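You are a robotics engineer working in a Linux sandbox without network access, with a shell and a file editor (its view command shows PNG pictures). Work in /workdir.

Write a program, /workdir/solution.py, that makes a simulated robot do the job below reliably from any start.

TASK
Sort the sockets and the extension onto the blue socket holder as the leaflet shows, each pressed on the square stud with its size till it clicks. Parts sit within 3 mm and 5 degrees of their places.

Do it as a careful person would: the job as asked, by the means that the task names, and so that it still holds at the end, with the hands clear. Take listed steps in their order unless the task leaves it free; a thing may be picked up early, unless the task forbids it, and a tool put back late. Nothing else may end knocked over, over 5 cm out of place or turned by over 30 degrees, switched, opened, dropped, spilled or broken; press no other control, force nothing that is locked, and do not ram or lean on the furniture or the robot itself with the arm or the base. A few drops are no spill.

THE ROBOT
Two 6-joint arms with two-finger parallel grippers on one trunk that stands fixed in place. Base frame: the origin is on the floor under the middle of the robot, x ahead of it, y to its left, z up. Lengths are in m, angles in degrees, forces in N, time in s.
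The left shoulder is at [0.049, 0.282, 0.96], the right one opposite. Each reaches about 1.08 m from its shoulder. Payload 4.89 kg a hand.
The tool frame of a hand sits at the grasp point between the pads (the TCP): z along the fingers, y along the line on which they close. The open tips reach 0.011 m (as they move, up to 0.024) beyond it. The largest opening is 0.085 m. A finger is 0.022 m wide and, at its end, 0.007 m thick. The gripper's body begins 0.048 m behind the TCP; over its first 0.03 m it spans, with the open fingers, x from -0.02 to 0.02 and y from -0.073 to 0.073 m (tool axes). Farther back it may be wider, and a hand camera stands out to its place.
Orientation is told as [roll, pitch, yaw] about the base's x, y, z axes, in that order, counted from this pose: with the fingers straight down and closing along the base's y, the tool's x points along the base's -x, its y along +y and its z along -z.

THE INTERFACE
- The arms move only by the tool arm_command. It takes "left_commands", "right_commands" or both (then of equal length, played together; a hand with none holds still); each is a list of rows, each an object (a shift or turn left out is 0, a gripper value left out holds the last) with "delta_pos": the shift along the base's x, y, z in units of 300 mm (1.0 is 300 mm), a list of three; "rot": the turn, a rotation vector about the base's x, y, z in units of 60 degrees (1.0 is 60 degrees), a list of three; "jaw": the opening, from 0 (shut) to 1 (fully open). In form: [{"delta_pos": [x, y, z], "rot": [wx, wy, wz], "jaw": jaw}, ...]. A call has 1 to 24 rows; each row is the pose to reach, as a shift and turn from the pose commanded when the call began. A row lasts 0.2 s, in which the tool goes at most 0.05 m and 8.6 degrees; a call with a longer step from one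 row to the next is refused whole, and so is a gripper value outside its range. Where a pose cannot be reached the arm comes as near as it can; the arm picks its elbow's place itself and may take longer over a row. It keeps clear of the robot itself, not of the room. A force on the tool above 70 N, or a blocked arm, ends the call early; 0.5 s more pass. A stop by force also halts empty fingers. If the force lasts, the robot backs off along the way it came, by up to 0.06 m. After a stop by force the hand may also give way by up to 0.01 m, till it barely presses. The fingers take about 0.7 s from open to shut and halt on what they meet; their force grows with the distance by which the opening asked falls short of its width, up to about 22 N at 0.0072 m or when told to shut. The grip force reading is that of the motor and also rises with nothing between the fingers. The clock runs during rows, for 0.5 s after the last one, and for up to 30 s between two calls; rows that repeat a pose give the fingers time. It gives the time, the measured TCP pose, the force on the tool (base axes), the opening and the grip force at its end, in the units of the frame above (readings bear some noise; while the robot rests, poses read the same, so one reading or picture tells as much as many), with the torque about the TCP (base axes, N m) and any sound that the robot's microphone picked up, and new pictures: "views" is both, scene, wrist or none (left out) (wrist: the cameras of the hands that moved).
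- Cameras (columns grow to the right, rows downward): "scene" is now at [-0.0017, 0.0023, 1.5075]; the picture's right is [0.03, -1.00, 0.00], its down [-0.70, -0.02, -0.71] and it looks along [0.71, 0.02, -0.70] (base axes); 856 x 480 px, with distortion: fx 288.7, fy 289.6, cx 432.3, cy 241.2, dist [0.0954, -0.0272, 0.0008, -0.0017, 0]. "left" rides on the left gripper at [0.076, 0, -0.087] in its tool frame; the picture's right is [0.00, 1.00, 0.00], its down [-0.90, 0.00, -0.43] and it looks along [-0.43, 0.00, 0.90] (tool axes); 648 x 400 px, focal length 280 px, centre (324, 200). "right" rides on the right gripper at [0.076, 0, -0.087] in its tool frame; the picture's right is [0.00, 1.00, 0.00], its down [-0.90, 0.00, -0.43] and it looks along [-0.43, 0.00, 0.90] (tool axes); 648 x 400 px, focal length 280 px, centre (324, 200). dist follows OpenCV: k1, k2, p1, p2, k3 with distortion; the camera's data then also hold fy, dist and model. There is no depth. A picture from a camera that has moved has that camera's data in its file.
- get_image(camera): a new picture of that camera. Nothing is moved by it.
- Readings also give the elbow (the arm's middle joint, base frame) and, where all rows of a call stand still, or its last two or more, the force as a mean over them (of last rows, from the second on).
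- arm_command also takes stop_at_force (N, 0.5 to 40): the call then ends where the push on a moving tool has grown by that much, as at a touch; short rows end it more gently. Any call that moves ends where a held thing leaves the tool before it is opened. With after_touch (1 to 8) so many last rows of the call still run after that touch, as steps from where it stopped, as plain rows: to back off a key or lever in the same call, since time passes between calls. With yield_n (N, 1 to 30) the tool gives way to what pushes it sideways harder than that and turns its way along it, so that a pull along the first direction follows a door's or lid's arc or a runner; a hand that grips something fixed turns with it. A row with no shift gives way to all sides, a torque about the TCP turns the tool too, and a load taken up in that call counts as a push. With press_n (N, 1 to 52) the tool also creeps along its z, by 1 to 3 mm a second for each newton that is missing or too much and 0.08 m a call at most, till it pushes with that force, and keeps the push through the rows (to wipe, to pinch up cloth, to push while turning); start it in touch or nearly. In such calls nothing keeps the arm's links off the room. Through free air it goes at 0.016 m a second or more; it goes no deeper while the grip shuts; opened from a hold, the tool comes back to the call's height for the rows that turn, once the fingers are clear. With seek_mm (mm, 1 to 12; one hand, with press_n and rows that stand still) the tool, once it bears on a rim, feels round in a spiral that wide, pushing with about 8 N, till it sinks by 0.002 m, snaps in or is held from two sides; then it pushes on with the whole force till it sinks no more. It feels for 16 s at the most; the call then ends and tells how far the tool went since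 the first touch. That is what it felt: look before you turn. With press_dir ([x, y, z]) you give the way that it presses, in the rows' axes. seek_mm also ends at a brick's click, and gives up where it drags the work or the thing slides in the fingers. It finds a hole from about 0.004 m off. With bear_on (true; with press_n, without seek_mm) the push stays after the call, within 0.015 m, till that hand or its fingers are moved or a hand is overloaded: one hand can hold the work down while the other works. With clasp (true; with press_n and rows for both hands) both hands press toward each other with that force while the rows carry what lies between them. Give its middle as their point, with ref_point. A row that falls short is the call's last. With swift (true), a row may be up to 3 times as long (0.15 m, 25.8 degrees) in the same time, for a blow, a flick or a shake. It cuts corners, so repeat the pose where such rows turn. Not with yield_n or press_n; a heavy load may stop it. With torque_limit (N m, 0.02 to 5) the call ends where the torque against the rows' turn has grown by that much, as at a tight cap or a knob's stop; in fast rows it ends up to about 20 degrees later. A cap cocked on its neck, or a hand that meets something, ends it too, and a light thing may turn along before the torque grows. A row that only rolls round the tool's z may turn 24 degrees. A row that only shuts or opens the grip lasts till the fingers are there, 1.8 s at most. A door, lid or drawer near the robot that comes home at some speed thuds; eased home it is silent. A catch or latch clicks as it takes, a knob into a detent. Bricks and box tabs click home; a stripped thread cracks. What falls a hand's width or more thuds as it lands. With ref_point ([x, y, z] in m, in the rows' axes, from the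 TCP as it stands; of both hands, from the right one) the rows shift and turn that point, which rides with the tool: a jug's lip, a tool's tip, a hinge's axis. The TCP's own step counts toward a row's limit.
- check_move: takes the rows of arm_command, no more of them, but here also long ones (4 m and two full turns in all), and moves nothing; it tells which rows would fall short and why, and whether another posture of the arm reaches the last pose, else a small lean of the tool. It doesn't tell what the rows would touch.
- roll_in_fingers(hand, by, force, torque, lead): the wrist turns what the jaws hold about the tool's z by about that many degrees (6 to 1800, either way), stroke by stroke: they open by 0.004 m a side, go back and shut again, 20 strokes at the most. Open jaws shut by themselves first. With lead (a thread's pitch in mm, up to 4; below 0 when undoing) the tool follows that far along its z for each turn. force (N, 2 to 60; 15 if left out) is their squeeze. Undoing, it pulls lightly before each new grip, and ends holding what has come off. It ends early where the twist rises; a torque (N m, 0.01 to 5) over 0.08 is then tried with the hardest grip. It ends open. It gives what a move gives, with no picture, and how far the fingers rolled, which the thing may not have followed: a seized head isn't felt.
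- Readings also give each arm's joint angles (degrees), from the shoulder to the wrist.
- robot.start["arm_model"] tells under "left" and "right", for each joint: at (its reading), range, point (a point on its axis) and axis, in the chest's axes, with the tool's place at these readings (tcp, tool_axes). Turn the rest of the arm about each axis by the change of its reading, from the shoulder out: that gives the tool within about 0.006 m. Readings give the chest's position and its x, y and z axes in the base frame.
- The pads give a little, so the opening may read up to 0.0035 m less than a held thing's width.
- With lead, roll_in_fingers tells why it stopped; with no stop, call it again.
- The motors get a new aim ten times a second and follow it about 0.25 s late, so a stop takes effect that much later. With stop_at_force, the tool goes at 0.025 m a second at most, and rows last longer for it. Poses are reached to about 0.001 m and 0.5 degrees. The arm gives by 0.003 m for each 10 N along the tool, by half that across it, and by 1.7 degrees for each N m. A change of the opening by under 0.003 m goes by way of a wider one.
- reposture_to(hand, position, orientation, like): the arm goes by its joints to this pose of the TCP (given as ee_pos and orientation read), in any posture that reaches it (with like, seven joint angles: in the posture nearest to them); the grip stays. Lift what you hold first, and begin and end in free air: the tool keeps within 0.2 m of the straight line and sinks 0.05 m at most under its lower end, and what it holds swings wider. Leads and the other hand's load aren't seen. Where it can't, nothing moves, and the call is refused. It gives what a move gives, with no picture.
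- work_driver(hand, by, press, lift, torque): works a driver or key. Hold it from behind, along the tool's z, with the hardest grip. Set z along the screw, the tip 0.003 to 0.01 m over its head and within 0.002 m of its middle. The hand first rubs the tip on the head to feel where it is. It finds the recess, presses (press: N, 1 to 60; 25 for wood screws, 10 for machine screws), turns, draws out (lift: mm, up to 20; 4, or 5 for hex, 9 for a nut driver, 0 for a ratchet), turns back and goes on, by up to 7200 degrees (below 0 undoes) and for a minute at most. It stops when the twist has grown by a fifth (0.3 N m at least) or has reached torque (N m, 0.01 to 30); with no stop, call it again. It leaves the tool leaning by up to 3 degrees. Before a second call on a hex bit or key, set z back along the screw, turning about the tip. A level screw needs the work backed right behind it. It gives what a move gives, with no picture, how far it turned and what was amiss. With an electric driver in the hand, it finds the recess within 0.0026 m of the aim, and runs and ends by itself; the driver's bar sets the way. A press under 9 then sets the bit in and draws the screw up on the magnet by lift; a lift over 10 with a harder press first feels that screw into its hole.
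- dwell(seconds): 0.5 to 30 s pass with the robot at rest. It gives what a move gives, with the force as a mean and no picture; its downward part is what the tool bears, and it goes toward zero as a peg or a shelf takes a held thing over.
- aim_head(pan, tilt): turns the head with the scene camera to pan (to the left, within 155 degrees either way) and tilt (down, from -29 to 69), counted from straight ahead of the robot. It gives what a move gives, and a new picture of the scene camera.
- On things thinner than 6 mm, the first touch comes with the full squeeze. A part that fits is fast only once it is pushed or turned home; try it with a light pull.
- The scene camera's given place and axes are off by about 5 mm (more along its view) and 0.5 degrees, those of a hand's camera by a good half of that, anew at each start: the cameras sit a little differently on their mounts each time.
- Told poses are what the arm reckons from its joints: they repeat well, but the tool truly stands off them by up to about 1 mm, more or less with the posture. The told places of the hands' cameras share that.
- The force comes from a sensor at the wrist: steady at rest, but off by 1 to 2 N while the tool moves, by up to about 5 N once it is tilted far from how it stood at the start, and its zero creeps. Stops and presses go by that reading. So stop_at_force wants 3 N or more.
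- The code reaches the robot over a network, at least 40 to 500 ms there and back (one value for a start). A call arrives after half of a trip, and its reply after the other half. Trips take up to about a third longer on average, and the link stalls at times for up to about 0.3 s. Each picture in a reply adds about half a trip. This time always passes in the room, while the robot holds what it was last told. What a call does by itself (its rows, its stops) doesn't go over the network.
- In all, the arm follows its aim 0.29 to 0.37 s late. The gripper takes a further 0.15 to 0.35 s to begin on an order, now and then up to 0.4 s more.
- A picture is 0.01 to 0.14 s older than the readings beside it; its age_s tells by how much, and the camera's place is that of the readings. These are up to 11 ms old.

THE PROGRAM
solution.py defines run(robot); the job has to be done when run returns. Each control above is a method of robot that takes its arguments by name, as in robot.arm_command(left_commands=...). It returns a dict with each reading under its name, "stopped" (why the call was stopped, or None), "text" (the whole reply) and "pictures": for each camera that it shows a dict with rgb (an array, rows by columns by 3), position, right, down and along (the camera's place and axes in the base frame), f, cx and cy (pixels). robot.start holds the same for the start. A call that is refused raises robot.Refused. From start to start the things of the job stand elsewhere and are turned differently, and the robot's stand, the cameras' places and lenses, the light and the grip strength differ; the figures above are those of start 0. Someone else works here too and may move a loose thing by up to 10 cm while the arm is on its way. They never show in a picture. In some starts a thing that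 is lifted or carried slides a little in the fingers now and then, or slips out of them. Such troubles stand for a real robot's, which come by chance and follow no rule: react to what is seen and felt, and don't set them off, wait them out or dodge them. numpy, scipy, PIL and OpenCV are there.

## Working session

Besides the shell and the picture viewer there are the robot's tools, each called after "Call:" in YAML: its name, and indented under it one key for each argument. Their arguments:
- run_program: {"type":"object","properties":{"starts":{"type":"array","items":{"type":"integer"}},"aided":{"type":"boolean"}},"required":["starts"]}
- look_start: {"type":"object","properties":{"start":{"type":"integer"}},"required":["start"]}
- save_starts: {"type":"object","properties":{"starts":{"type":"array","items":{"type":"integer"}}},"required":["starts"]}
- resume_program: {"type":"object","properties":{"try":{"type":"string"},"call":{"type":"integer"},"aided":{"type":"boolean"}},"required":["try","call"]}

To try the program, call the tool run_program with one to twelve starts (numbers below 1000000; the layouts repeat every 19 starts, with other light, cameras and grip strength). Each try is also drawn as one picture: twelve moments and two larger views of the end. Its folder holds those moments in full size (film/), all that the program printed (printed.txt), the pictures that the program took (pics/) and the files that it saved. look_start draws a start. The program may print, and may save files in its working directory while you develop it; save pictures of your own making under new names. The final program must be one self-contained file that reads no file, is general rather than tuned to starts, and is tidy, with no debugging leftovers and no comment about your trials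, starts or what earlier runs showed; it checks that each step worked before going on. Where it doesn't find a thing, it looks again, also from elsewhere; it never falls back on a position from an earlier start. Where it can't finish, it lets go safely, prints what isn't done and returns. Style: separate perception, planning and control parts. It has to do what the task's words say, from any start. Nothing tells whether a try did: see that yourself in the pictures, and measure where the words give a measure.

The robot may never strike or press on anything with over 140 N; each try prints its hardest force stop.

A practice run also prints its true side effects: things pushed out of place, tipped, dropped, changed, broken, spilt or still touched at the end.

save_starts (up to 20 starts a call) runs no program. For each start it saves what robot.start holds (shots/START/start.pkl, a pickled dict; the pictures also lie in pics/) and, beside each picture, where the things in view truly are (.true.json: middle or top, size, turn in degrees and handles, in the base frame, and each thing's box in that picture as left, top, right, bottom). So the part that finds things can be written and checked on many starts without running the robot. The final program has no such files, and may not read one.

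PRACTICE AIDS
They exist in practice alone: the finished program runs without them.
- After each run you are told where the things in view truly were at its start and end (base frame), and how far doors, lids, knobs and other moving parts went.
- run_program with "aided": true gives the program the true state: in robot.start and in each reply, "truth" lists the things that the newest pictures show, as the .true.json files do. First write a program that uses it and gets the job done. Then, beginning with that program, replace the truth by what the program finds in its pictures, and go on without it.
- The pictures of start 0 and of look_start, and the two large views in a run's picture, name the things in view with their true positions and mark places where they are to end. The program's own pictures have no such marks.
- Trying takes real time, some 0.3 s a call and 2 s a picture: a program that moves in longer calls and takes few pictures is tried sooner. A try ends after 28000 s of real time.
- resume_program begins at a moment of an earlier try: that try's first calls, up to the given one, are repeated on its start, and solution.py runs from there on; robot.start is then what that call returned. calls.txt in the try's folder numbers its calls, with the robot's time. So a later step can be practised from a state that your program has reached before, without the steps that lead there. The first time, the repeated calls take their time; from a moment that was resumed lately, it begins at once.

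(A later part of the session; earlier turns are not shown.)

```bash
cd /workdir && sed -n 1000,1560p solution.py
```

```text
    middle, axis = part.middle(kind), part.axes[:, 2]
    spot = np.r_[middle[:2], bench.height]
    if middle[2] > bench.height + hang_below_middle(kind, axis[None])[0] + 0.005:
        return Frame(middle - kind.height / 2 * UP, part.yaw) if part.tipped < 2 else part
    if abs(part.tipped - 93) < 10:
        part = Frame.lying(kind, spot, heading(axis))
        drooping = Frame.along(part.foot + 0.001 * UP, unit(spokes(heading(axis)) - 0.1 * UP))
        return part if kind.corners == 6 else drooping
    if part.tipped > 170:
        return Frame.along(spot + kind.height * UP, -UP)
    return Frame(spot) if part.tipped < 8 else part


def identify(views, bench, kind, place):
    """How a part stands or lies near this place, by close views from several sides: the score and its frame."""
    score, part = match_part([Evidence(view, bench, kind) for view in views], bench, place, 0.06)
    if part.tipped < 40:
        guess = match_outline(min(views, key=lambda view: apart(view.position, part.foot)), kind, part, 0.002)
        fitted, share = fit_part(views, kind, guess, (0.002, 0.002, 0.002, 10, 3, 3))
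        score, part = (max(score, share - 0.3), fitted) if share > GOOD_FIT + 0.1 else (0.75 * score, part)
    return score / (2 if band_denies(views, bench, kind, part) else 1), at_rest(kind, part, bench)


# ======================================================================================
# Planning
# ======================================================================================

LOOK_HEIGHT, TRAVEL_HEIGHT = 0.135, 0.185    # of an empty hand's TCP over the bench
CLEAR_HEIGHT = 0.110                         # of a carried part's lower end: just over the tallest seated one
LOW_HEIGHTS = (0.016, 0.043, 0.055, 0.070)   # the same where nothing tall is on the way, should the part slide down
TILTS = (0, 10, 20, 30, 38)
TILT_RANGE = (-58, 41)                       # beyond this the hand or its camera would meet the bench
YAWS = np.arange(-125, 126, 5.0)
PICK_PLAY, RELEASE_PLAY = 0.012, 0.005       # by how much the fingers open wider than the part
PAD_INSET = 0.010                            # from the fingertips to the middle of a grip


@dataclass
class Bench:
    """The map: what is known to stand on the bench."""
    holder: Frame = None
    leaflets: list = field(default_factory=list)
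    clutter: np.ndarray = None
    loose: dict = field(default_factory=dict)
    seated: list = field(default_factory=list)
    last_seen: dict = field(default_factory=dict)        # of parts that are off the map
    known_wood: list = field(default_factory=list)       # places that are surely on the bench top
    failed_poses: list = field(default_factory=list)
    paper_margin: float = 0.006                          # kept from the leaflets

    @property
    def height(self):
        return self.holder.foot[2]

    def seat(self, kind):
        return Frame(self.holder.points([*kind.stud, SEAT]), self.holder.yaw)

    def on_stud(self, kind):
        """Whether a part that isn't seated has yet slipped over its own stud."""
        part, seat = self.loose[kind], self.seat(kind)
        return apart(part.foot, seat.foot) < 0.004 and part.foot[2] < seat.foot[2] + 0.0055 and part.tipped < 12

    def forget(self, kind, place):
        self.loose.pop(kind, None)
        self.last_seen[kind] = place

    def parts(self, without=None):
        parts = {**self.loose, **{kind: self.seat(kind) for kind in self.seated}}
        return {kind: part for kind, part in parts.items() if kind != without}

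    def outlines(self, without=None):
        return [part.points(ring(kind.radius, (0, kind.height))) for kind, part in self.parts(without).items()]

    def off_holder(self, points):
        return (np.abs(self.holder.local(points)[..., :2]) - np.array(HOLDER_SIZE) / 2).max(-1)

    def posts(self, without):
        """The parts and the studs as upright cylinders: the middle of each one's top, and its radius."""
        posts = [(self.holder.points([*kind.stud, STUD_TOP]), 0.009) for kind in LEAFLET_ORDER if kind != without]
        for kind, part in self.parts(without).items():
            if part.tipped:
                posts += [(part.points(z * UP) + kind.radius * UP, kind.radius) for z in np.linspace(0, kind.height, 6)]
            else:
                posts.append((part.foot + kind.height * UP, kind.radius))
        return posts

    def room(self, points, without=None):
        """How far each cloud of points (the last but one axis) stays from everything."""
        above = points[..., 2] - self.height
        gaps = np.minimum(above, np.maximum(self.off_holder(points), above - PLATE_TOP))
        low, high = points.reshape(-1, 3).min(0), points.reshape(-1, 3).max(0)
        for top, radius in self.posts(without):
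            if np.all(top > low - 0.04) and np.all(top[:2] < high[:2] + 0.04):
                gaps = np.minimum(gaps, np.maximum(apart(points, top) - radius, points[..., 2] - top[2]))
        depth, width, height = LEAFLET_SIZE
        for leaflet in self.leaflets:
            local = leaflet.local(points)
            before = (local[..., 2] * depth - local[..., 0] * height) / np.hypot(depth, height)
            outside = np.maximum(np.maximum(before, np.abs(local[..., 1]) - width / 2), local[..., 2] - height)
            gaps = np.minimum(gaps, outside - self.paper_margin)
        return gaps.min(-1)

    def in_clutter(self, points):
        """Whether each cloud of points comes low over something that isn't known."""
        cells = np.round((points[..., :2] - np.array(WORK_AREA)[:, 0]) / MAP_CELL).astype(int)
        cells = np.clip(cells, 0, np.array(self.clutter.shape) - 1)
        return (self.clutter[cells[..., 0], cells[..., 1]] & (points[..., 2] < self.height + 0.055)).any(-1)

    def brink(self, places):
        """How near these places are to the bench's front edge: 1 at the foremost known wood, then less and less."""
        return np.exp((min(wood[0] for wood in self.known_wood) - places[..., 0]) / 0.06)

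    def failures(self, pose):
        """How often a pose much like this one has failed."""
        return sum(np.linalg.norm(pose.at - other.at) < 0.03 and abs(pose.yaw - other.yaw) < 25
                   and abs(pose.tilt - other.tilt) < 15 for other in self.failed_poses)


# ---- what the hands can do ------------------------------------------------------------

@lru_cache(maxsize=None)
def hand_cloud(width, play):
    """Points on the open hand, on its fingertips once they have closed by play, and on the wrist (tool frame)."""
    clouds = [hand_blocks(width)[0].reshape(-1, 3), ring(0.065, (-0.2, -0.25, -0.3))]
    for block in hand_blocks(width + play):
        sizes = [np.linalg.norm(np.diff(block, axis=axis), axis=-1).max() for axis in range(3)]
        shares = [np.linspace(0, 1, 1 + int(np.ceil(size / limit))) for size, limit in zip(sizes, (0.006, 0.02, 0.008))]
        weights = [np.stack([1 - share, share], 1) for share in shares]
        filled = np.einsum("ai,bj,ck,ijkd->abcd", *weights, block)
        skin = np.ones(filled.shape[:3], bool)
        skin[1:-1, 1:-1, 1:-1] = False
        clouds.append(filled[skin])
    return np.concatenate(clouds)


def hand_points(poses, width, play=0.0):
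    cloud = hand_cloud(round(width, 3), round(play, 3))
    return np.array([pose.at + cloud @ pose.axes.T for pose in poses])


def shoulder(side):
    return LEFT_SHOULDER * (1, 1 if side == "left" else -1, 1)


def reach_to_spare(side, pose):
    """By how much the arm is short of its full stretch in this pose, or of being folded up."""
    along = pose.axes[:, 2]
    wrist = pose.at - HAND_LENGTH * along - shoulder(side)
    offset = np.degrees(np.arcsin(min(WRIST_OFFSET / np.hypot(*wrist[:2]), 1)))
    azimuth = heading(wrist) + (offset if side == "left" else -offset)
    if abs(pose.yaw - azimuth) > 150:
        return -1.0
    joint = wrist - WRIST_LINK * unit(np.cross(along, spokes(azimuth + 90)))
    span = np.hypot(joint @ spokes(azimuth), joint[2])
    return min(ARM_SPAN - span, 4 * (span - ARM_FOLDED), 4 * (np.hypot(*wrist[:2]) - ARM_FOLDED))


def pose_costs(bench, kind, poses, width, play, least_room=0.001, least_spare=0.010):
    """For each hand, how unwelcome each of these poses is for holding a part; infinite if impossible."""
    ends = [(pose, pose.at_height(bench.height + TRAVEL_HEIGHT)) for pose in poses]
    spare = {side: np.array([min(reach_to_spare(side, end) for end in pair) for pair in ends]) for side in SIDES}
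    costs, within = np.full(len(poses), np.inf), np.maximum(*spare.values()) > least_spare
    if within.any():
        points = hand_points([pose for pose, reached in zip(poses, within) if reached], width, play)
        room = bench.room(points, kind)
        costs[within] = np.where(room > least_room, (np.maximum(0.006 - room, 0) / 0.0016) ** 2, np.inf)
        costs[within] += 20 * bench.in_clutter(points)
    costs += [(pose.yaw / 110) ** 2 + 6 * bench.failures(pose) for pose in poses]
    return {side: costs + np.where(spare[side] > least_spare, 3 * np.exp(-spare[side] / 0.04), np.inf)
            for side in SIDES}


def within_reach(bench, side, pose):
    """This pose, drawn toward an easy one till the arm reaches it and the open hand has room."""
    easy = Pose(shoulder(side) * (1, 0.8, 0) + (0.45, 0, pose.at[2]), np.clip(pose.yaw, -90, 90), pose.tilt)
    for share in np.linspace(0, 1, 50):
        nearer = pose.toward(easy, share)
        if reach_to_spare(side, nearer) > 0.02 and bench.room(hand_points([nearer], FULL_OPENING))[0] > 0.012:
            break
    return nearer


def poses_along(path, count):
    return [a.toward(b, share) for a, b in zip(path, path[1:]) for share in np.linspace(0, 1, count)]


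def lack_of_reach(side, poses):
    spare = [reach_to_spare(side, pose) for pose in poses]
    return min(0.01, spare[0], spare[-1]) - 0.002 - min(spare)


def route(bench, side, start, goal, opening, height=TRAVEL_HEIGHT):
    """Poses that lead from start to goal at this height or more, within reach and round the leaflets."""
    z = max(bench.height + height, min(start.at[2], goal.at[2]))
    ends = [pose.at_height(max(z, pose.at[2])) for pose in (start, goal)]
    best_lack, best = np.inf, None
    for back, straight in product((0, 0.05, 0.10, 0.16, 0.24), (False, True)):
        between = [replace(end.shifted((-back, 0, 0)), tilt=0.0 if straight else end.tilt) for end in ends]
        path = [ends[0], *between, ends[1]] if back or straight else ends
        poses = poses_along(path, 12)
        room = bench.room(hand_points(poses, opening))
        lack = max(min(0.02, room[0], room[-1]) - 0.003 - room.min(), lack_of_reach(side, poses))
        if lack < best_lack:
            best_lack, best = lack, path
        if lack < 0:
            break
    return [*best, goal]


def low_route(bench, side, start, goal, opening, load, sag):
    """The shortest path with one bend that has room for the hand, and for its load even if that slides down by sag."""
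    middle, span = start.toward(goal, 0.5), apart(start.at, goal.at)
    steps = 0.025 * np.arange(-(span // 0.05) - 4, span // 0.05 + 5)
    shifts = level_grid(steps, steps, 0.0).reshape(-1, 3)
    detours = apart(middle.at + shifts, start.at) + apart(middle.at + shifts, goal.at) - span
    brinks = bench.brink(middle.at + shifts)
    allowed = (detours < 0.6 * span + 0.01) & (brinks < bench.brink(np.array([start.at, goal.at])).max() + 0.2)
    order = np.argsort(detours + 0.05 * np.linalg.norm(shifts, axis=1) + 0.05 * brinks)
    shifts, shares = shifts[order[allowed[order]]], np.linspace(0, 1, 20)
    straight = np.array([pose.at + load @ pose.axes.T - sag * UP for pose in poses_along([start, middle, goal], 20)])
    bent = (straight + shifts[:, None, None] * np.r_[shares, shares[::-1]][:, None, None]).reshape(len(shifts), -1, 3)
    for shift in shifts[(bench.room(bent) > 0.014) & ~bench.in_clutter(bent)][:30]:
        path = [start, middle.shifted(shift), goal]
        poses = poses_along(path, len(shares))
        hand = hand_points(poses, opening)
        if bench.room(hand).min() > 0.008 and not bench.in_clutter(hand).any() and lack_of_reach(side, poses) < 0:
            return path
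    return None


def carrying_route(bench, side, start, goal, opening, load):
    """Poses that take a load (points in the tool frame) to over goal.

    They keep it low, so that it can't fall far, but not so low that it would drag if it slid in the fingers.
    """
    def ends(height):
        return [pose.at_height(max(pose.at[2], bench.height + height + hang)) for pose in (start, goal)]

    ups = np.array([pose.axes[2] for pose in poses_along([start, goal], 7)])
    hang, in_fingers = -(ups @ load.T).min(), (ups @ (load - (0, 0, tip_reach(opening))).T).max()
    sag = max(in_fingers - 0.012, 0.0)
    paths = (low_route(bench, side, *ends(height + sag), opening, load, sag)
             for height in LOW_HEIGHTS if height + sag < CLEAR_HEIGHT)
    return next(filter(None, paths), None) or route(bench, side, *ends(CLEAR_HEIGHT), opening, CLEAR_HEIGHT + hang)


def free_spots(bench, kind, near=None):
    """A few places on bare bench round the holder: some close to near, then those that both hands reach best."""
    grid = area_grid(WORK_AREA, 0.02, bench.height).reshape(-1, 3)
    grid = grid[np.abs(bench.off_holder(grid) - 0.125) < 0.08]
    rings = grid[:, None] + ring(0.03, (0.03,))
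    on_wood = (Delaunay(np.array(bench.known_wood)[:, :2]).find_simplex(rings[..., :2]) >= 0).all(1)
    grid, spots = grid[on_wood & (bench.room(rings, kind) > 0.015) & ~bench.in_clutter(rings)], []
    stretch = np.maximum(*(apart(grid, shoulder(side)) for side in SIDES))
    for count, distance in ((14, stretch),) if near is None else ((4, apart(grid, near)), (16, stretch)):
        for spot in grid[np.argsort(distance + 0.1 * bench.brink(grid))]:
            if len(spots) < count and all(apart(spot, other) > 0.05 for other in spots):
                spots.append(spot)
    return spots


# ---- a part that stands ---------------------------------------------------------------

@dataclass
class Grip:
    """How a hand holds a part: its foot in the tool frame, and the tool's tilt and yaw less the part's
    heading while the part is upright."""
    kind: Kind
    width: float
    foot: np.ndarray
    tilt: float
    twist: float = 0.0

    @classmethod
    def planned(cls, kind, tip, tilt):
        width, axes = kind.width_at(tip), Pose(np.zeros(3), 0, tilt).axes
        return cls(kind, width, (0, 0, tip_reach(width) - PAD_INSET) - (tip + PAD_INSET) * UP @ axes, tilt)

    def pose(self, foot, yaw):
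        """The tool's pose at this yaw that has the part upright on this foot."""
        pose = Pose(np.zeros(3), yaw, self.tilt)
        return pose.shifted(foot - pose.axes @ self.foot)

    def costs(self, bench, foot, play, **limits):
        """For each hand, the cost of each of YAWS for holding the part on this foot."""
        return pose_costs(bench, self.kind, [self.pose(foot, yaw) for yaw in YAWS], self.width, play, **limits)


@dataclass
class Plan:
    """Which hand takes a part and how, and where it goes: onto its stud, or first to a spot on the bench."""
    cost: float
    side: str
    grip: Grip
    yaw: float
    spot: np.ndarray = None
    spot_yaw: float = 0.0


def grips(kind):
    for tilt in TILTS:
        for rank, tip in enumerate(kind.tips):
            yield Grip.planned(kind, tip, tilt), tilt / 8 + 1.2 * rank


def seating_costs(bench, grip, **limits):
    return grip.costs(bench, bench.seat(grip.kind).foot, RELEASE_PLAY, **limits)


def seating_yaw(costs, aligned):
    """Of the tool's four yaws, a quarter turn apart, that suit a square hole, the best one and its cost."""
    options = wrap(aligned + 90 * np.arange(4))
    prices = np.interp(options, YAWS, np.minimum(costs, 1e4), left=1e4, right=1e4)
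    return options[prices.argmin()], prices.min()


def plan_direct(bench, kind, part, sides, seatings):
    """The best way to take a part and put it on its stud in one grip; None if there is none."""
    best = Plan(100.0, None, None, 0.0)
    for index, (grip, price) in enumerate(grips(kind)):
        if price >= best.cost:
            continue
        if index not in seatings:
            seatings[index] = seating_costs(bench, grip)
        picking = grip.costs(bench, part.foot, PICK_PLAY)
        for side in sides:
            for yaw, cost in zip(YAWS, price + picking[side]):
                if cost < best.cost:
                    aligned = yaw + bench.holder.yaw - part.yaw
                    prices = [seating_yaw(seatings[index][side], aligned + hole)[1] for hole in kind.holes]
                    cost += (np.mean(prices) + max(prices)) / 2
                    if cost < best.cost:
                        best = Plan(cost, side, grip, yaw)
    return best if best.side else None


def plan_detour(bench, kind, part, sides, seatings, away):
    """The best way to bring a part to a spot from which it can be seated, well off the place away."""
    spots = [spot for spot in free_spots(bench, kind) if apart(spot, away) > 0.07]
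    onward = [(spot, plan_direct(bench, kind, Frame(spot), SIDES, seatings)) for spot in spots[:6]]
    best = Plan(100.0, None, None, 0.0)
    for grip, price in grips(kind):
        picking = grip.costs(bench, part.foot, PICK_PLAY) if price < best.cost else {}
        for side, (spot, rest) in product([side for side in sides if side in picking], onward):
            cost = picking[side].min() + 0.5 * price + 3 * bench.brink(spot) + (rest.cost + 2 if rest else np.inf)
            if cost < best.cost:
                placing = grip.costs(bench, spot, PICK_PLAY)[side]
                if cost + placing.min() < best.cost:
                    best = Plan(cost + placing.min(), side, grip, YAWS[picking[side].argmin()],
                                spot, YAWS[placing.argmin()])
    return best if best.side else None


def plan_part(bench, kind, sides=SIDES, away=None):
    """The best plan for a standing part, or with away one that moves it off that place; None if there is none."""
    seatings, part = {}, bench.loose[kind]
    plans = [plan_direct(bench, kind, part, sides, seatings) if away is None else None]
    if plans[0] is None or plans[0].cost > 6:
        plans.append(plan_detour(bench, kind, part, sides, seatings, part.foot if away is None else away))
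    return min(filter(None, plans), key=lambda plan: plan.cost, default=None)


def plan_press(bench, kind):
    """The best way to bear with the fingertips on the top of a part that is on its stud; None if there is none."""
    width, plans = max(kind.flats - 0.010, 0.0), []
    for tilt in TILTS:
        grip = Grip(kind, width, (0, 0, tip_reach(width)) - kind.height * UP @ Pose(np.zeros(3), 0, tilt).axes, tilt)
        plans += [Plan(costs.min() + tilt / 2, side, grip, YAWS[costs.argmin()])
                  for side, costs in seating_costs(bench, grip).items() if costs.min() < 100]
    return min(plans, key=lambda plan: plan.cost, default=None)


# ---- a part that has fallen -----------------------------------------------------------

@dataclass
class Rescue:
    """How a hand takes a fallen part, and how it sets it down again: upright, or else on its side."""
    cost: float
    width: float
    play: float
    take: Pose
    held: Frame          # the part, once the fingers have closed on it
    leaving_tilt: float
    upright: bool
    side: str = None
    leave: Pose = None
    outcome: Frame = None


def pinches(kind, part, awkward):
    """Where the fingers may close on a fallen part: a price, the yaw, the waist, the width and the skew.

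    Awkward ones are near the part's ends, or askew so that it has to turn as the fingers close.
    """
    axis = part.axes[:, 2]
    waists = (*kind.waists, 0.005, kind.height - 0.005) if awkward else kind.waists
    if abs(axis[2]) > 0.97:
        turns = [(yaw, 0) for yaw in np.arange(-120, 121, 8.0 if awkward else 20.0)]
    else:
        turns = [(wrap(heading(axis) + half + skew), skew)
                 for half in (0, 180) for skew in ((0, -15, 15, -30, 30) if awkward else (0,))]
    for (yaw, skew), (rank, waist) in product(turns, enumerate(waists)):
        yield rank + abs(skew) / 5, yaw, waist, kind.width_at(waist - 0.008), skew
    for turn in (90, -90) if abs(axis[2]) < 0.2 else ():
        yield 4, wrap(heading(axis) + turn), kind.height / 2, kind.height, 0


def holds(kind, part, awkward=False):
    """All the ways to take a fallen part, across it or by its two ends."""
    for price, yaw, waist, width, skew in pinches(kind, part, awkward):
        middle, axis = part.points(waist * UP), spin(skew) @ part.axes[:, 2]
        held = Frame.along(middle - waist * axis, axis)
        slack = width / np.cos(np.radians(skew)) - width + 0.022 * np.tan(np.radians(abs(skew)))
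        for tilt in (-56, -50, -35, -18, 0, 18, 34, 40):
            angle = wrap(tilt + np.degrees(np.arctan2(axis @ spokes(yaw), axis[2])))
            upright = width != kind.height and TILT_RANGE[0] <= angle <= TILT_RANGE[1]
            leaving_tilt = tilt if width == kind.height else angle if upright else angle - 90 * np.sign(angle)
            if not TILT_RANGE[0] <= leaving_tilt <= TILT_RANGE[1]:
                continue
            pose = Pose(middle, yaw, tilt)
            fingers = pose.axes[:, 2]
            if abs(fingers @ axis) > 0.94:
                ways, backs = [pose.axes[:, 0], -pose.axes[:, 0]], (0.002, 0.006)
            else:
                ways = [unit(fingers @ axis * axis - fingers)]
                backs = (0.002, 0.006, 0.010, 0.0135) if abs(tilt) < 20 else (0.002, 0.006)
            for way, back, play in product(ways, backs, (PICK_PLAY, 0.006)):
                take = pose.shifted((PAD_INSET - tip_reach(width)) * fingers + back * way)
                yield Rescue(price + (back / 0.004) ** 2 + 4 * (play < PICK_PLAY) + abs(tilt) / 40, width,
                             round(min(play + slack, FULL_OPENING - width), 3), take, held, leaving_tilt, upright)


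def possible(bench, kind, rescues):
    """Those of these holds that a hand can take, the best first."""
    found = []
    for size in {(rescue.width, rescue.play) for rescue in rescues}:
        alike = [rescue for rescue in rescues if (rescue.width, rescue.play) == size]
        for side, costs in pose_costs(bench, kind, [rescue.take for rescue in alike], *size).items():
            found += [replace(rescue, cost=rescue.cost + cost, side=side)
                      for rescue, cost in zip(alike, costs) if cost < 100]
    return sorted(found, key=lambda rescue: rescue.cost)


def set_down(kind, rescue, spot, yaw):
    """This rescue, ended on this spot at this yaw of the tool."""
    part, leave = rescue.held, Pose(np.zeros(3), yaw, rescue.leaving_tilt)
    turn = leave.axes @ rescue.take.axes.T
    outcome = Frame(spot) if rescue.upright else Frame.lying(kind, spot, heading(turn @ part.axes[:, 2]))
    return replace(rescue, leave=leave.shifted(outcome.foot - turn @ (part.foot - rescue.take.at)), outcome=outcome)


def plan_rescue(bench, kind):
    """The best way to stand a fallen part up, or to lay it where that can be done; None if there is none."""
    @lru_cache(maxsize=None)
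    def standing_up(spot, facing):
        lying = Frame.lying(kind, np.array(spot), facing)
        options = possible(bench, kind, [hold for hold in holds(kind, lying) if hold.upright and hold.cost < 4.5])
        return options[0].cost + 7 if options else np.inf

    part, best, tried = bench.loose[kind], None, set()
    ends = list(product(free_spots(bench, kind, part.middle(kind)), np.arange(-120, 121, 30.0)))
    rescues = possible(bench, kind, list(holds(kind, part)))
    if not rescues or rescues[0].cost > 12:
        rescues = possible(bench, kind, list(holds(kind, part, awkward=True)))
    for rescue in rescues if ends else ():
        in_tool = (rescue.held.foot - rescue.take.at) @ rescue.take.axes
        style = (rescue.side, rescue.upright, round(rescue.leaving_tilt), *np.round(in_tool, 3))
        limit = best.cost if best else 100
        if style in tried or rescue.cost + (0 if rescue.upright else 11) >= limit:
            continue
        tried.add(style)
        endings = [set_down(kind, rescue, *end) for end in ends]
        costs = pose_costs(bench, kind, [ending.leave for ending in endings], rescue.width, rescue.play)[rescue.side]
        costs += [rescue.cost + 8 * apart(spot, part.foot) + 3 * bench.brink(spot) for spot, _ in ends]
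        for index in np.argsort(costs)[:30]:
            cost, outcome = costs[index], endings[index].outcome
            if not rescue.upright and cost + 11 < limit:
                cost += standing_up(tuple(ends[index][0]), 30 * round(heading(outcome.axes[:, 2]) / 30))
            elif not rescue.upright:
                break
            if cost < limit:
                best, limit = replace(endings[index], cost=cost), cost
    return best


# ======================================================================================
# Control
# ======================================================================================

class Trouble(Exception):
    """A step didn't work out."""


class Dropped(Trouble):
    """A part left the fingers over this place."""

    def __init__(self, kind, place):
        super().__init__("it slipped out of the fingers")
        self.kind, self.place = kind, place


class Blocked(Trouble):
    """The hand met something that isn't on the map."""


class FellShort(Trouble):
    """The arm didn't get where it was sent."""


class Hopeless(Trouble):
    """Nothing can be done for a part as things stand."""


@dataclass
class Load:
    """What a hand carries: points on it (tool frame), and the pose and opening at which it was taken."""
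    kind: Kind
    points: np.ndarray
    origin: Pose
    opening: float


class Arm:
    """One arm: keeps the commanded pose and turns paths into rows."""
    ROW_STEP, LOADED_STEP, ROW_TURN, MOST_ROWS = 0.040, 0.025, 8.0, 24
    LAG = 2                  # rows that pass before a loss is felt
    EMPTY = 0.008            # fingers that have closed farther than this hold nothing

    def __init__(self, robot, side):
        self.robot, self.side = robot, side
        self.reply = robot.start
        self.opening = FULL_OPENING
        self.load = None
        self.clicked = False
        self.mount = np.zeros(6)
        self.holder = None       # where this arm last saw the holder
        self.pose = Pose(np.zeros(3))
        self.pose = self.measured_pose()

    def reading(self, name):
        return np.array(self.reply[f"{self.side}_{name}"], float)

    @property
    def width(self):
        return float(self.reading("gripper_width"))

    @property
    def axes(self):
        turn = Rotation.from_euler("xyz", self.reading("orientation"), degrees=True)
        return turn.as_matrix() @ FINGERS_DOWN

    def measured_pose(self):
        axes = self.axes
        yaw = self.pose.yaw + wrap(heading(axes[:, 1]) - 90 - self.pose.yaw)
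        return Pose(self.reading("ee_pos"), yaw, np.degrees(np.arctan2(axes[:, 2] @ spokes(yaw), -axes[2, 2])))

    def point(self, in_tool):
        """Where a point that rides with the tool is now."""
        return self.reading("ee_pos") + self.axes @ in_tool

    def in_tool(self, points):
```

```bash
cd /workdir && sed -n 1560,1900p solution.py
```

```text
    def in_tool(self, points):
        return (points - self.reading("ee_pos")) @ self.axes

    def look(self):
        picture = self.robot.get_image(camera=self.side)["pictures"][self.side]
        return View(picture, self.mount, self.width)

    def send(self, poses, **options):
        """Play these poses as one call; tell whether it ran to its end."""
        rows = [{"delta_pos": ((p.at - self.pose.at) / 0.3).tolist(),
                 "rot": (Rotation.from_matrix(p.axes @ self.pose.axes.T).as_rotvec(degrees=True) / 60).tolist(),
                 "jaw": float(min(self.opening / FULL_OPENING, 1))} for p in poses]
        try:
            self.reply = self.robot.arm_command(**{f"{self.side}_commands": rows}, **options)
        except self.robot.Refused as refusal:
            raise Trouble(f"a move was refused: {refusal}") from refusal
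        stopped = str(self.reply["stopped"] or "")
        self.clicked |= any(sound in str(self.reply.get("heard")) for sound in ("snap", "click"))
        self.pose = self.measured_pose() if "left the tool" in stopped else poses[-1]
        if self.load and self.width < self.EMPTY:
            kind, self.load = self.load.kind, None
            row = np.argmin([np.linalg.norm(pose.at - self.reading("ee_pos")) for pose in poses])
            raise Dropped(kind, poses[max(row - self.LAG, 0)].at)
        if "left the tool" in stopped:
            raise Trouble(f"the {self.side} arm was {stopped}")
        return not stopped

    def rows_along(self, path, step):
        """Poses for the rows along a path, eased at both ends of each leg."""
        poses, last = [], self.pose
        for goal in path:
            turn = np.hypot(goal.yaw - last.yaw, goal.tilt - last.tilt)
            span = max(np.linalg.norm(goal.at - last.at) / step, turn / self.ROW_TURN)
            if span > 1e-3:
                speeds = np.array([0.5] + [1.0] * int(np.ceil(span - 1)) + [0.5])
                poses += [last.toward(goal, share) for share in np.cumsum(speeds) / speeds.sum()]
            last = goal
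        return poses + [last]

    def move(self, *path, step=None):
        """Follow a path through free air."""
        poses = self.rows_along(path, step or (self.LOADED_STEP if self.load else self.ROW_STEP))
        while poses:
            count = min(len(poses), self.MOST_ROWS)
            while abs(poses[count - 1].yaw - self.pose.yaw) + abs(poses[count - 1].tilt - self.pose.tilt) > 160:
                count -= 1
            if not self.send(poses[:count]):
                self.pose = self.measured_pose()
                raise Blocked(f"the {self.side} arm was {self.reply['stopped']}")
            poses = poses[count:]
        real = self.measured_pose()
        miss = np.linalg.norm(real.at - self.pose.at)
        if miss > 0.002 or np.hypot(real.yaw - self.pose.yaw, real.tilt - self.pose.tilt) > 1.2:
            self.pose = real
        if miss > 0.02:
            raise FellShort(f"the {self.side} arm fell short")

    def unfold(self, place):
        """Go by the joints to this place, with the fingers down and in a posture like the first one."""
        with suppress(self.robot.Refused):
            self.reply = self.robot.reposture_to(hand=self.side, position=place.tolist(), orientation=[0.0, 0.0, 0.0],
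                                                 like=list(self.robot.start[f"{self.side}_joint angles"]))
            self.pose = Pose(place)
            self.pose = self.measured_pose()

    def set_opening(self, opening):
        self.opening = opening
        self.send([self.pose] * 2)

    def grasp(self, kind, part, width):
        """Close the fingers on a part where it has this width."""
        opening = self.opening
        self.set_opening(0.0)
        if not 0.75 * width < self.width < width + 0.0035:
            self.set_opening(opening)
            raise Trouble("the fingers didn't close on it")
        self.load = Load(kind, self.in_tool(part.points(kind.skin)), self.pose, opening)

    def release(self, opening):
        self.load = None
        self.set_opening(opening)

    def lower(self, z, force, step=0.005):
        """Go straight down to this height or till the push has grown by force; tell whether it touched."""
        while self.pose.at[2] > z + 1e-4:
            count = int(min(np.ceil((self.pose.at[2] - z) / step), self.MOST_ROWS))
            goal = self.pose.at_height(max(z, self.pose.at[2] - count * step))
            if not self.send([self.pose.toward(goal, (i + 1) / count) for i in range(count)], stop_at_force=force):
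                self.pose = goal.at_height(self.reading("ee_pos")[2])
                return True
        return False

    def touch_down(self, z):
        """Lower the load till it bears on something, which is expected at this height; tell whether it does."""
        return self.lower(z + 0.008, force=6) or self.lower(z - 0.012, force=4, step=0.001)

    def seek(self):
        """Feel round for the hole while bearing down lightly."""
        self.send([self.pose] * 3, press_n=10, seek_mm=3.5, press_dir=[0.0, 0.0, -1.0])
        self.pose = self.measured_pose()

    def drag(self, shift):
        """Move sideways while bearing down lightly."""
        goal = self.pose.shifted(shift * (1, 1, 0))
        poses = [self.pose.toward(goal, share) for share in np.linspace(0, 1, 8)]
        self.send(poses, press_n=10, press_dir=[0.0, 0.0, -1.0])
        self.pose = self.measured_pose()

    def settle(self, goal, in_tool):
        """Put a point that rides with the tool exactly where it is in the pose goal.

        The joints have some play, so the tool comes in the same way each time and is corrected by its readings.
        """
        target, aim = goal.at + goal.axes @ in_tool, goal
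        for _ in range(2):
            lead = replace(aim.shifted((0.0, 0.0015, 0.006)), yaw=aim.yaw - 1)
            self.move(lead, aim, step=0.01)
            miss = target - self.point(in_tool)
            if np.hypot(*miss[:2]) < 0.0003:
                break
            aim = self.pose.shifted(miss)


class Hands:
    """Both arms: one works over the bench while the other waits at the side."""

    def __init__(self, robot, bench):
        self.bench = bench
        self.arms = {side: Arm(robot, side) for side in SIDES}
        self.working = None

    @staticmethod
    def parking(arm):
        return Pose(np.array([0.42, 0.52 if arm.side == "left" else -0.52, 1.05]))

    def nearer(self, place):
        return self.arms["left" if place[1] > 0 else "right"]

    def clear_the_view(self):
        for arm in self.arms.values():
            arm.move(arm.pose.at_height(max(arm.pose.at[2], self.parking(arm).at[2])), self.parking(arm))

    def go(self, arm, goal):
        """Take a hand to a pose over the bench."""
        if self.working not in (None, arm):
            self.park()
        self.working = arm
        arm.move(*route(self.bench, arm.side, arm.pose, goal, max(arm.opening, arm.width)))

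    def go_over(self, arm, goal):
        """Take a hand, with its load if it has one, to over a pose."""
        if arm.load:
            arm.move(*carrying_route(self.bench, arm.side, arm.pose, goal, arm.width, arm.load.points))
        else:
            self.go(arm, goal.at_height(self.bench.height + TRAVEL_HEIGHT))

    def lift(self, arm):
        arm.move(arm.pose.at_height(max(arm.pose.at[2], self.bench.height + TRAVEL_HEIGHT)), step=arm.LOADED_STEP)

    def park(self):
        if self.working:
            try:
                self.go(self.working, self.parking(self.working))
            except FellShort:
                self.working.unfold(self.parking(self.working).at)
        self.working = None


# ======================================================================================
# The job
# ======================================================================================

class Scout:
    """Takes the cameras about and keeps the map up to date."""
    SURVEY = ((0.05, 0.11), (-0.10, 0.11), (-0.26, 0.11), (-0.26, 0.33), (-0.10, 0.33), (0.05, 0.33))
    WIDE_SURVEY = ((0.15, 0.22), (-0.02, 0.02), (-0.18, 0.02), (-0.36, 0.12),
                   (-0.36, 0.40), (-0.18, 0.46), (0.02, 0.46))

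    def __init__(self, robot, hands, bench):
        self.robot, self.hands, self.bench = robot, hands, bench
        self.finds = []          # where the part at hand has been found so far

    def look_from(self, arm, place, height, yaw=0.0, tilt=15.0):
        arm.opening = FULL_OPENING
        pose = Pose(np.array([place[0], place[1], self.bench.height + height]), yaw, tilt)
        with suppress(FellShort):
            self.hands.go(arm, within_reach(self.bench, arm.side, pose))
        return arm.look()

    def survey(self, arm, stops=SURVEY, turn=0.0):
        """Views of this hand's half of the bench."""
        sign = 1 if arm.side == "left" else -1
        return [self.look_from(arm, self.bench.holder.foot + (dx, sign * dy, 0), 0.19, sign * turn) for dx, dy in stops]

    # ---- the holder -------------------------------------------------------------------

    def find_bench(self):
        """Find the holder and the leaflets with the head's camera; gives its view."""
        self.hands.park()
        for pan, tilt in ((0, 45), (15, 52), (-15, 52), (0, 35)):
            view = View(self.robot.aim_head(pan=pan, tilt=tilt)["pictures"]["scene"])
            holder = find_holder([view], BENCH_HEIGHTS)
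            if holder:
                self.bench.holder, self.bench.leaflets = holder, find_leaflets(view, holder.foot[2])
                if self.bench.leaflets:
                    break
        if self.bench.holder is None:
            raise Trouble("the holder isn't to be seen")
        return view

    def calibrate(self, arm):
        """Find how a hand's camera sits, from views of the holder at several turns of the hand."""
        bench = self.bench
        for back in (0.06, 0.12, 0.0, 0.06):
            views = [self.look_from(arm, bench.holder.foot - (back, 0, 0), 0.24, tilt=8)]
            guess = find_holder(views, BENCH_HEIGHTS, bench.holder.foot)
            if guess is None:
                self.find_bench()
                continue
            bench.holder = guess
            views += [self.look_from(arm, guess.foot, 0.15, yaw, tilt) for yaw, tilt in ((-55, 0), (0, -8), (55, 0))]
            guess = find_holder(views, guess.foot[2] + np.array([-0.015, 0.015]), guess.foot) or guess
            share, holder, mount = fit_holder(views, guess, reaches=(10, 8, 5, 3, 2, 2), calibrate=True)
            if share >= 0.75:
                bench.holder, arm.holder, arm.mount = holder, holder, mount
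                return
        raise Trouble(f"the {arm.side} hand's camera doesn't make the holder out")

    def track_holder(self, arm, view, held=()):
        """Bring the holder's place up to date from a hand's view; tell whether that worked."""
        bench = self.bench

        def fit(guess, reaches):
            return fit_holder([view], guess, [*held, *replace(bench, holder=guess).outlines()], reaches)[:2]

        fits = [fit(arm.holder, (2.5, 2, 2))]
        if fits[0][0] < 0.85:
            fits += [fit(bench.holder, reaches) for reaches in ((4, 3, 2), (8, 5, 3, 2))]
        if max(share for share, _ in fits) < 0.6:
            guess = find_holder([view], [bench.height] * 2, bench.holder.foot, held)
            fits += [fit(guess, (10, 8, 5, 3, 2))] if guess else []
        share, holder = max(fits, key=lambda fitted: fitted[0])
        if share >= 0.6:
            bench.holder = arm.holder = holder
        return share >= 0.6

    def refind_holder(self):
        arm = self.hands.nearer(self.bench.holder.foot)
        for back, yaw in ((0.03, 0), (0.10, 0), (0.0, 50), (0.0, -50)):
            if self.track_holder(arm, self.look_from(arm, self.bench.holder.foot - (back, 0, 0), 0.24, yaw, 0)):
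                return
        raise Trouble("the holder isn't to be seen from above")

    # ---- the parts --------------------------------------------------------------------

    def note_standing(self, views):
        """Map anew the parts that stand on the bench; gives the views' colours."""
        bench, looks = self.bench, [Tints(view, self.bench.height) for view in views]
        for kind, part in list(bench.loose.items()):
            if not part.tipped:
                bench.forget(kind, part.foot)
        kinds = [kind for kind in LEAFLET_ORDER if kind not in bench.parts()]
        bench.loose.update({kind: Frame(foot) for kind, foot in find_standing(looks, bench, kinds, WORK_AREA).items()})
        return looks

    def map_bench(self):
        bench, head_view, views = self.bench, self.find_bench(), []
        for arm in self.hands.arms.values():
            self.calibrate(arm)
            bench.leaflets = find_leaflets(head_view, bench.height) or bench.leaflets
            views += self.survey(arm)
        looks = self.note_standing(views)
        bench.leaflets = [fit_leaflet(looks, leaflet) for leaflet in bench.leaflets]
        bench.clutter = find_clutter(looks, bench)
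        bench.known_wood = [*bench.holder.points(rectangle_edges((0, 0), HOLDER_SIZE, 0, 0.02)[0]),
                            *(part.foot for part in bench.loose.values())]

    def refresh(self):
        self.refind_holder()
        self.note_standing([view for arm in self.hands.arms.values() for view in self.survey(arm)])

    def examine(self, kind, place):
        """Look at a place from close by; gives how well the part matches something there, and its frame."""
        arm = self.hands.nearer(place)
        views = [self.look_from(arm, place, LOOK_HEIGHT, yaw, tilt) for yaw, tilt in ((-65, 0), (0, 8), (65, 0))]
        if self.bench.off_holder(place) < 0.12:
            self.track_holder(arm, views[1])
        return identify(views, self.bench, kind, place)

    def places_to_look(self, kind):
        """Where a part was last, then likely places round there, then likely ones all over the bench."""
        near, views = self.bench.last_seen.get(kind), []
        if near is not None:
            yield near
            views += [self.look_from(self.hands.nearer(near), near + (dx, dy, 0), 0.19, yaw)
                      for dx, dy, yaw in ((-0.06, 0, 0), (0, 0.07, -35), (0, -0.07, 35), (-0.16, 0, 0))]
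            yield from likely_places(views, self.bench, kind, area_round(near, 0.18))[:2]
        for stops, turn in ((self.SURVEY, 0.0), (self.WIDE_SURVEY, 25.0)):
            views += [view for arm in self.hands.arms.values() for view in self.survey(arm, stops, turn)]
            yield from likely_places(views, self.bench, kind, WORK_AREA)[:3]

    def search(self, kind):
        """Put a part on the map, however it stands or lies. A find that led nowhere before counts for less."""
        for place in self.places_to_look(kind):
            score, part = self.examine(kind, place)
            if score > 0.7 * GOOD_MATCH and apart(part.middle(kind), place) > 0.035:
                score, part = self.examine(kind, part.middle(kind))
            if score * 0.8 ** sum(apart(part.middle(kind), find) < 0.004 for find in self.finds) > GOOD_MATCH:
                self.bench.loose[kind] = part
                self.finds.append(part.middle(kind))
                return
        raise Hopeless("it isn't to be seen on the bench")

    def sits(self, kind):
        """Whether a part is seen on its stud, from where the hand is or else from three sides."""
        arm = self.hands.working
        for yaw in (None, 0, 50, -50):
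            view = arm.look() if yaw is None else self.look_from(arm, self.bench.seat(kind).foot, 0.16, yaw, 0)
            self.track_holder(arm, view)
            seat = self.bench.seat(kind)
            part = measure_standing(view, kind, seat)
            if part and np.linalg.norm(part.foot - seat.foot) < min(0.003, 0.065 * kind.height):
                return True
        return False

    @staticmethod
    def watch_grip(arm, view, grip):
        """The grip as this view shows it now."""
        tool = arm.measured_pose()
        closing = spokes(tool.yaw + 90)
        expected = Frame(arm.point(grip.foot), tool.yaw - grip.twist, (grip.tilt - tool.tilt) * closing)
        part = measure_held(view, grip.kind, expected, closing)
        if part is None:
            raise Trouble("it isn't seen to be straight in the fingers")
        grip = replace(grip, foot=arm.in_tool(part.foot), tilt=tool.tilt + part.lean @ closing,
                       twist=grip.twist + wrap(expected.yaw - part.yaw, 360 / grip.kind.corners))
        arm.load.points = arm.in_tool(part.points(grip.kind.skin))
        return grip


class Job:
```

```bash
cd /workdir && sed -n 1900,2200p solution.py
```

```text
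class Job:
    STEPS = 14               # for one part, at the most
    # From how far before its stud and how high over it a hand with a part looks for the holder, in turn.
    LOOKS_FROM = ((0, 0.02), (0, 0.06), (0, 0.09), (0, 0.13), (0.08, 0.13), (0.16, 0.13), (0, 0.09), (0, 0.13))
    ENTERED = 0.0033         # a foot this far below a stud's top has slipped over it

    def __init__(self, robot):
        self.bench = Bench()
        self.hands = Hands(robot, self.bench)
        self.scout = Scout(robot, self.hands, self.bench)

    # ---- taking up and setting down ---------------------------------------------------

    def hover(self, kind, away):
        """Go over a standing part and measure it; gives the plan for it, None if there is none."""
        bench = self.bench
        plan = plan_part(bench, kind, away=away)
        for turn in (0, 40) if plan else ():
            arm, guess = self.hands.arms[plan.side], bench.loose[kind]
            arm.opening = plan.grip.width + 0.03
            pose = plan.grip.pose(guess.foot, np.clip(plan.yaw, -60, 60) - np.copysign(turn, plan.yaw))
            self.hands.go(arm, within_reach(bench, arm.side, pose.at_height(bench.height + LOOK_HEIGHT)))
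            view = arm.look()
            part = measure_standing(view, kind, guess)
            if part and not band_denies([view], bench, kind, part):
                bench.loose[kind] = part
                return plan_part(bench, kind, [arm.side], away)
        if plan:
            bench.forget(kind, bench.loose[kind].foot)
            raise Trouble("it isn't where it was")

    def reach_down(self, arm, goal):
        """Bring the open fingers down round a part."""
        if arm.lower(goal.at[2], force=6):
            if arm.pose.at[2] > goal.at[2] + 0.004:
                self.bench.failed_poses.append(goal)
                raise Blocked("the hand met something on its way down")
            arm.move(arm.pose.shifted(0.002 * UP))

    def pick(self, arm, plan):
        """Close the fingers on a standing part; gives the grip as it came out."""
        kind, part = plan.grip.kind, self.bench.loose[plan.grip.kind]
        goal = plan.grip.pose(part.foot, plan.yaw)
        arm.opening = plan.grip.width + PICK_PLAY
        above = goal.at_height(self.bench.height + LOOK_HEIGHT)
        self.bench.forget(kind, part.foot)
        arm.move(above)
        arm.settle(above, plan.grip.foot)
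        self.reach_down(arm, goal)
        part = measure_standing(arm.look(), kind, part, 0.004)
        if part is None:
            self.bench.failed_poses.append(goal)
            raise Trouble("it isn't between the fingers")
        arm.grasp(kind, part, plan.grip.width)
        tool = arm.measured_pose()
        grip = replace(plan.grip, foot=arm.in_tool(part.foot) * (1, 0, 1), tilt=tool.tilt, twist=tool.yaw - part.yaw)
        return self.scout.watch_grip(arm, arm.look(), grip)

    def set_down(self, arm, goal, opening):
        """Lower the load in this pose till it bears, and let go of it."""
        self.hands.go_over(arm, goal)
        if not arm.touch_down(goal.at[2]) or arm.pose.at[2] > goal.at[2] + 0.016:
            self.bench.failed_poses.append(goal)
            raise Blocked("it didn't come to rest on the bench")
        arm.release(opening)
        self.hands.lift(arm)

    def stand_on(self, arm, grip, spot, yaw):
        """Stand a held part on a spot of the bench."""
        self.hands.go_over(arm, grip.pose(spot, yaw))
        grip = self.scout.watch_grip(arm, arm.look(), grip)
        self.set_down(arm, grip.pose(spot, yaw), grip.width + PICK_PLAY)
        self.bench.loose[grip.kind] = Frame(spot, yaw - grip.twist)

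    def rescue(self, kind):
        """Stand a fallen part up, or lay it where that can be done; tell whether there is a way."""
        bench, plan = self.bench, plan_rescue(self.bench, kind)
        if plan is None:
            return False
        arm, part = self.hands.arms[plan.side], bench.loose[kind]
        arm.opening = plan.width + plan.play
        self.hands.go_over(arm, plan.take)
        bench.forget(kind, part.middle(kind))
        arm.move(plan.take.at_height(bench.height + LOOK_HEIGHT))
        self.reach_down(arm, plan.take)
        bench.failed_poses.append(plan.take)
        arm.grasp(kind, plan.held, plan.width)
        self.set_down(arm, plan.leave, plan.width + plan.play)
        bench.forget(kind, plan.outcome.middle(kind))
        return True

    # ---- onto the stud ----------------------------------------------------------------

    def over_stud(self, grip, yaw, gap):
        return grip.pose(self.bench.seat(grip.kind).foot + (STUD_TOP - SEAT + gap) * UP, yaw)

    def depth(self, arm, grip):
        """How far the held part's foot is below the studs' tops."""
        return self.bench.height + STUD_TOP - arm.point(grip.foot)[2]

    def aim(self, arm, grip, hole):
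        """The tool's yaw at which a hole with this turn suits the stud; None if the hand has no room."""
        costs = seating_costs(self.bench, grip, least_room=-0.001, least_spare=0.002)[arm.side]
        yaw, cost = seating_yaw(costs, grip.twist + self.bench.holder.yaw + hole)
        return yaw if cost < 100 else None

    def look_down(self, arm, grip):
        """Measure the held part and the holder; gives the grip and whether the holder was seen."""
        view = arm.look()
        grip = self.scout.watch_grip(arm, view, grip)
        held = arm.point(grip.foot) + ring(grip.kind.radius + 0.002, (0, grip.kind.height))
        return grip, self.scout.track_holder(arm, view, [held])

    def bring(self, arm, grip, hole):
        """Carry a part over its stud, wherever the holder is by now; gives the grip and the tool's yaw."""
        for back, gap in self.LOOKS_FROM:
            yaw, before = self.aim(arm, grip, hole), self.bench.seat(grip.kind).foot
            if yaw is None:
                return grip, None
            self.hands.go_over(arm, self.over_stud(grip, yaw, gap).shifted((-back, 0, 0)))
            grip, seen = self.look_down(arm, grip)
            if seen and not back and apart(self.bench.seat(grip.kind).foot, before) < 0.008:
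                return grip, self.aim(arm, grip, hole)
        raise Blocked("the holder isn't to be seen from above")

    def approach(self, arm, grip, hole):
        """Bring a part to just over its stud; gives the grip and the tool's yaw, None where it can't be done."""
        bench = self.bench
        for chances in (2, 1, 0):
            grip, yaw = self.bring(arm, grip, hole)
            if yaw is None:
                break
            start, before = self.over_stud(grip, yaw, 0.009), bench.seat(grip.kind).foot
            self.hands.go_over(arm, start)
            if not arm.lower(start.at[2], force=6):
                grip, seen = self.look_down(arm, grip)
                if (seen or not chances) and apart(bench.seat(grip.kind).foot, before) < 0.004:
                    return grip, yaw + wrap(grip.twist + bench.holder.yaw + hole - yaw, 90)
        return grip, None

    def try_on(self, arm, grip, yaw, seek):
        """Lower a part on its stud at this yaw of the tool; gives how deep its foot went."""
        arm.settle(self.over_stud(grip, yaw, 0.003), grip.foot)
        arm.clicked = False
        arm.lower(arm.pose.at[2] - 0.009, force=5, step=0.001)
        if seek and self.depth(arm, grip) < self.ENTERED:
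            arm.seek()
        return self.depth(arm, grip)

    def press_home(self, arm, grip):
        """Push a part that has slipped over its stud down till it clicks; tell whether it is home."""
        for force in (22, 32, 40):
            if not arm.clicked:
                arm.lower(arm.pose.at[2] + self.depth(arm, grip) - (STUD_TOP - SEAT) - 0.012, force, step=0.0015)
        return arm.clicked or self.depth(arm, self.scout.watch_grip(arm, arm.look(), grip)) > STUD_TOP - SEAT - 0.001

    def seat(self, arm, grip):
        """Put a held part on its stud; gives the grip and whether the part is home."""
        bench = self.bench
        depths = {hole: -abs(wrap(grip.twist + bench.holder.yaw + hole, 90)) for hole in grip.kind.holes}
        for seek in (False, False, True):
            for hole in sorted(depths, key=depths.get, reverse=True):
                grip, yaw = self.approach(arm, grip, hole)
                if yaw is not None:
                    depths[hole] = self.try_on(arm, grip, yaw, seek)
                    if depths[hole] > self.ENTERED and self.press_home(arm, grip):
                        return grip, True
        return grip, False

    def press_top(self, kind):
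        """Right a part that leans on its stud and press it home, by its top; tell whether there is a way."""
        bench, plan = self.bench, plan_press(self.bench, kind)
        if plan is None:
            return False
        arm, part = self.hands.arms[plan.side], bench.loose[kind]
        aside = (part.axes[:, 2] - UP) * kind.height
        start = self.over_stud(plan.grip, plan.yaw, 0.012).shifted(aside)
        arm.opening = plan.grip.width
        self.hands.go_over(arm, start)
        bench.forget(kind, part.foot)
        arm.move(start)
        if not arm.lower(start.at[2] - 0.028, force=6, step=0.002):
            raise Trouble("the fingers didn't meet its top")
        arm.drag(-aside)
        arm.lower(start.at[2] - 0.036, force=25, step=0.0015)
        bench.seated.append(kind)
        self.free_hand()
        self.verify(kind)
        return True

    # ---- one part ---------------------------------------------------------------------

    def carry(self, kind, away=None):
        """Take a standing part to its stud or to a better spot; tell whether there is a way."""
        bench, plan = self.bench, self.hover(kind, away)
        if plan is None:
            return False
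        arm, home = self.hands.arms[plan.side], bench.loose[kind].foot
        grip = self.pick(arm, plan)
        if plan.spot is not None:
            self.stand_on(arm, grip, plan.spot, plan.spot_yaw)
            return True
        grip, pressed = self.seat(arm, grip)
        if not pressed:
            self.stand_on(arm, grip, home, plan.yaw)
            bench.failed_poses.append(plan.grip.pose(home, plan.yaw))
            raise Trouble("it didn't go on its stud")
        arm.release(grip.width + RELEASE_PLAY)
        bench.seated.append(kind)
        self.hands.lift(arm)
        self.verify(kind)
        return True

    def verify(self, kind):
        if not self.scout.sits(kind):
            print(f"{kind.name}: it isn't seen on its stud")
            self.bench.seated.remove(kind)
            self.bench.forget(kind, self.bench.seat(kind).foot)

    def make_room(self, kind):
        """Move the nearest of the standing parts round this one aside."""
        place = self.bench.loose[kind].middle(kind)
        gaps = {other: apart(part.foot, place) for other, part in self.bench.loose.items()
                if other != kind and not part.tipped}
        if not any(self.carry(other, place) for other in sorted(gaps, key=gaps.get) if gaps[other] < 0.12):
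            raise Hopeless("no hand gets at it")

    def advance(self, kind):
        """Bring a part one step nearer to its stud."""
        if kind not in self.bench.loose:
            self.scout.search(kind)
        if self.bench.on_stud(kind):
            step = self.press_top
        else:
            step = self.rescue if self.bench.loose[kind].tipped else self.carry
        if not step(kind):
            self.make_room(kind)

    def note(self, trouble):
        if isinstance(trouble, Dropped):
            self.bench.forget(trouble.kind, trouble.place)

    def free_hand(self):
        """After a mishap, put back what the working hand still holds and take it up clear of the bench."""
        arm = self.hands.working
        for _ in range(4 if arm else 0):
            try:
                if arm.load:
                    load = arm.load
                    self.hands.go_over(arm, load.origin)
                    arm.touch_down(load.origin.at[2])
                    arm.release(load.opening)
                self.hands.lift(arm)
                return
            except Trouble as trouble:
                self.note(trouble)

    def sort_in(self, kind):
        self.scout.finds.clear()
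        for _ in range(self.STEPS):
            try:
                if kind in self.bench.seated:
                    return
                self.advance(kind)
            except Trouble as trouble:
                print(f"{kind.name}: {trouble}")
                self.note(trouble)
                self.free_hand()
                if isinstance(trouble, Hopeless):
                    return
                with suppress(Trouble):
                    if isinstance(trouble, FellShort):
                        self.hands.park()
                    if isinstance(trouble, Blocked):
                        self.scout.refresh()

    def run(self):
        try:
            self.hands.clear_the_view()
            self.scout.map_bench()
            for kind in LEAFLET_ORDER:
                self.sort_in(kind)
            for kind in LEAFLET_ORDER:
                if kind in self.bench.seated:
                    self.verify(kind)
                self.sort_in(kind)
        except Trouble as trouble:
            print(trouble)
        finally:
            self.free_hand()
            with suppress(Trouble):
                self.hands.park()
        undone = [kind.name for kind in LEAFLET_ORDER if kind not in self.bench.seated]
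        print(f"Not on the holder: {', '.join(undone)}." if undone else "All parts are on their studs.")


def run(robot):
    Job(robot).run()
```

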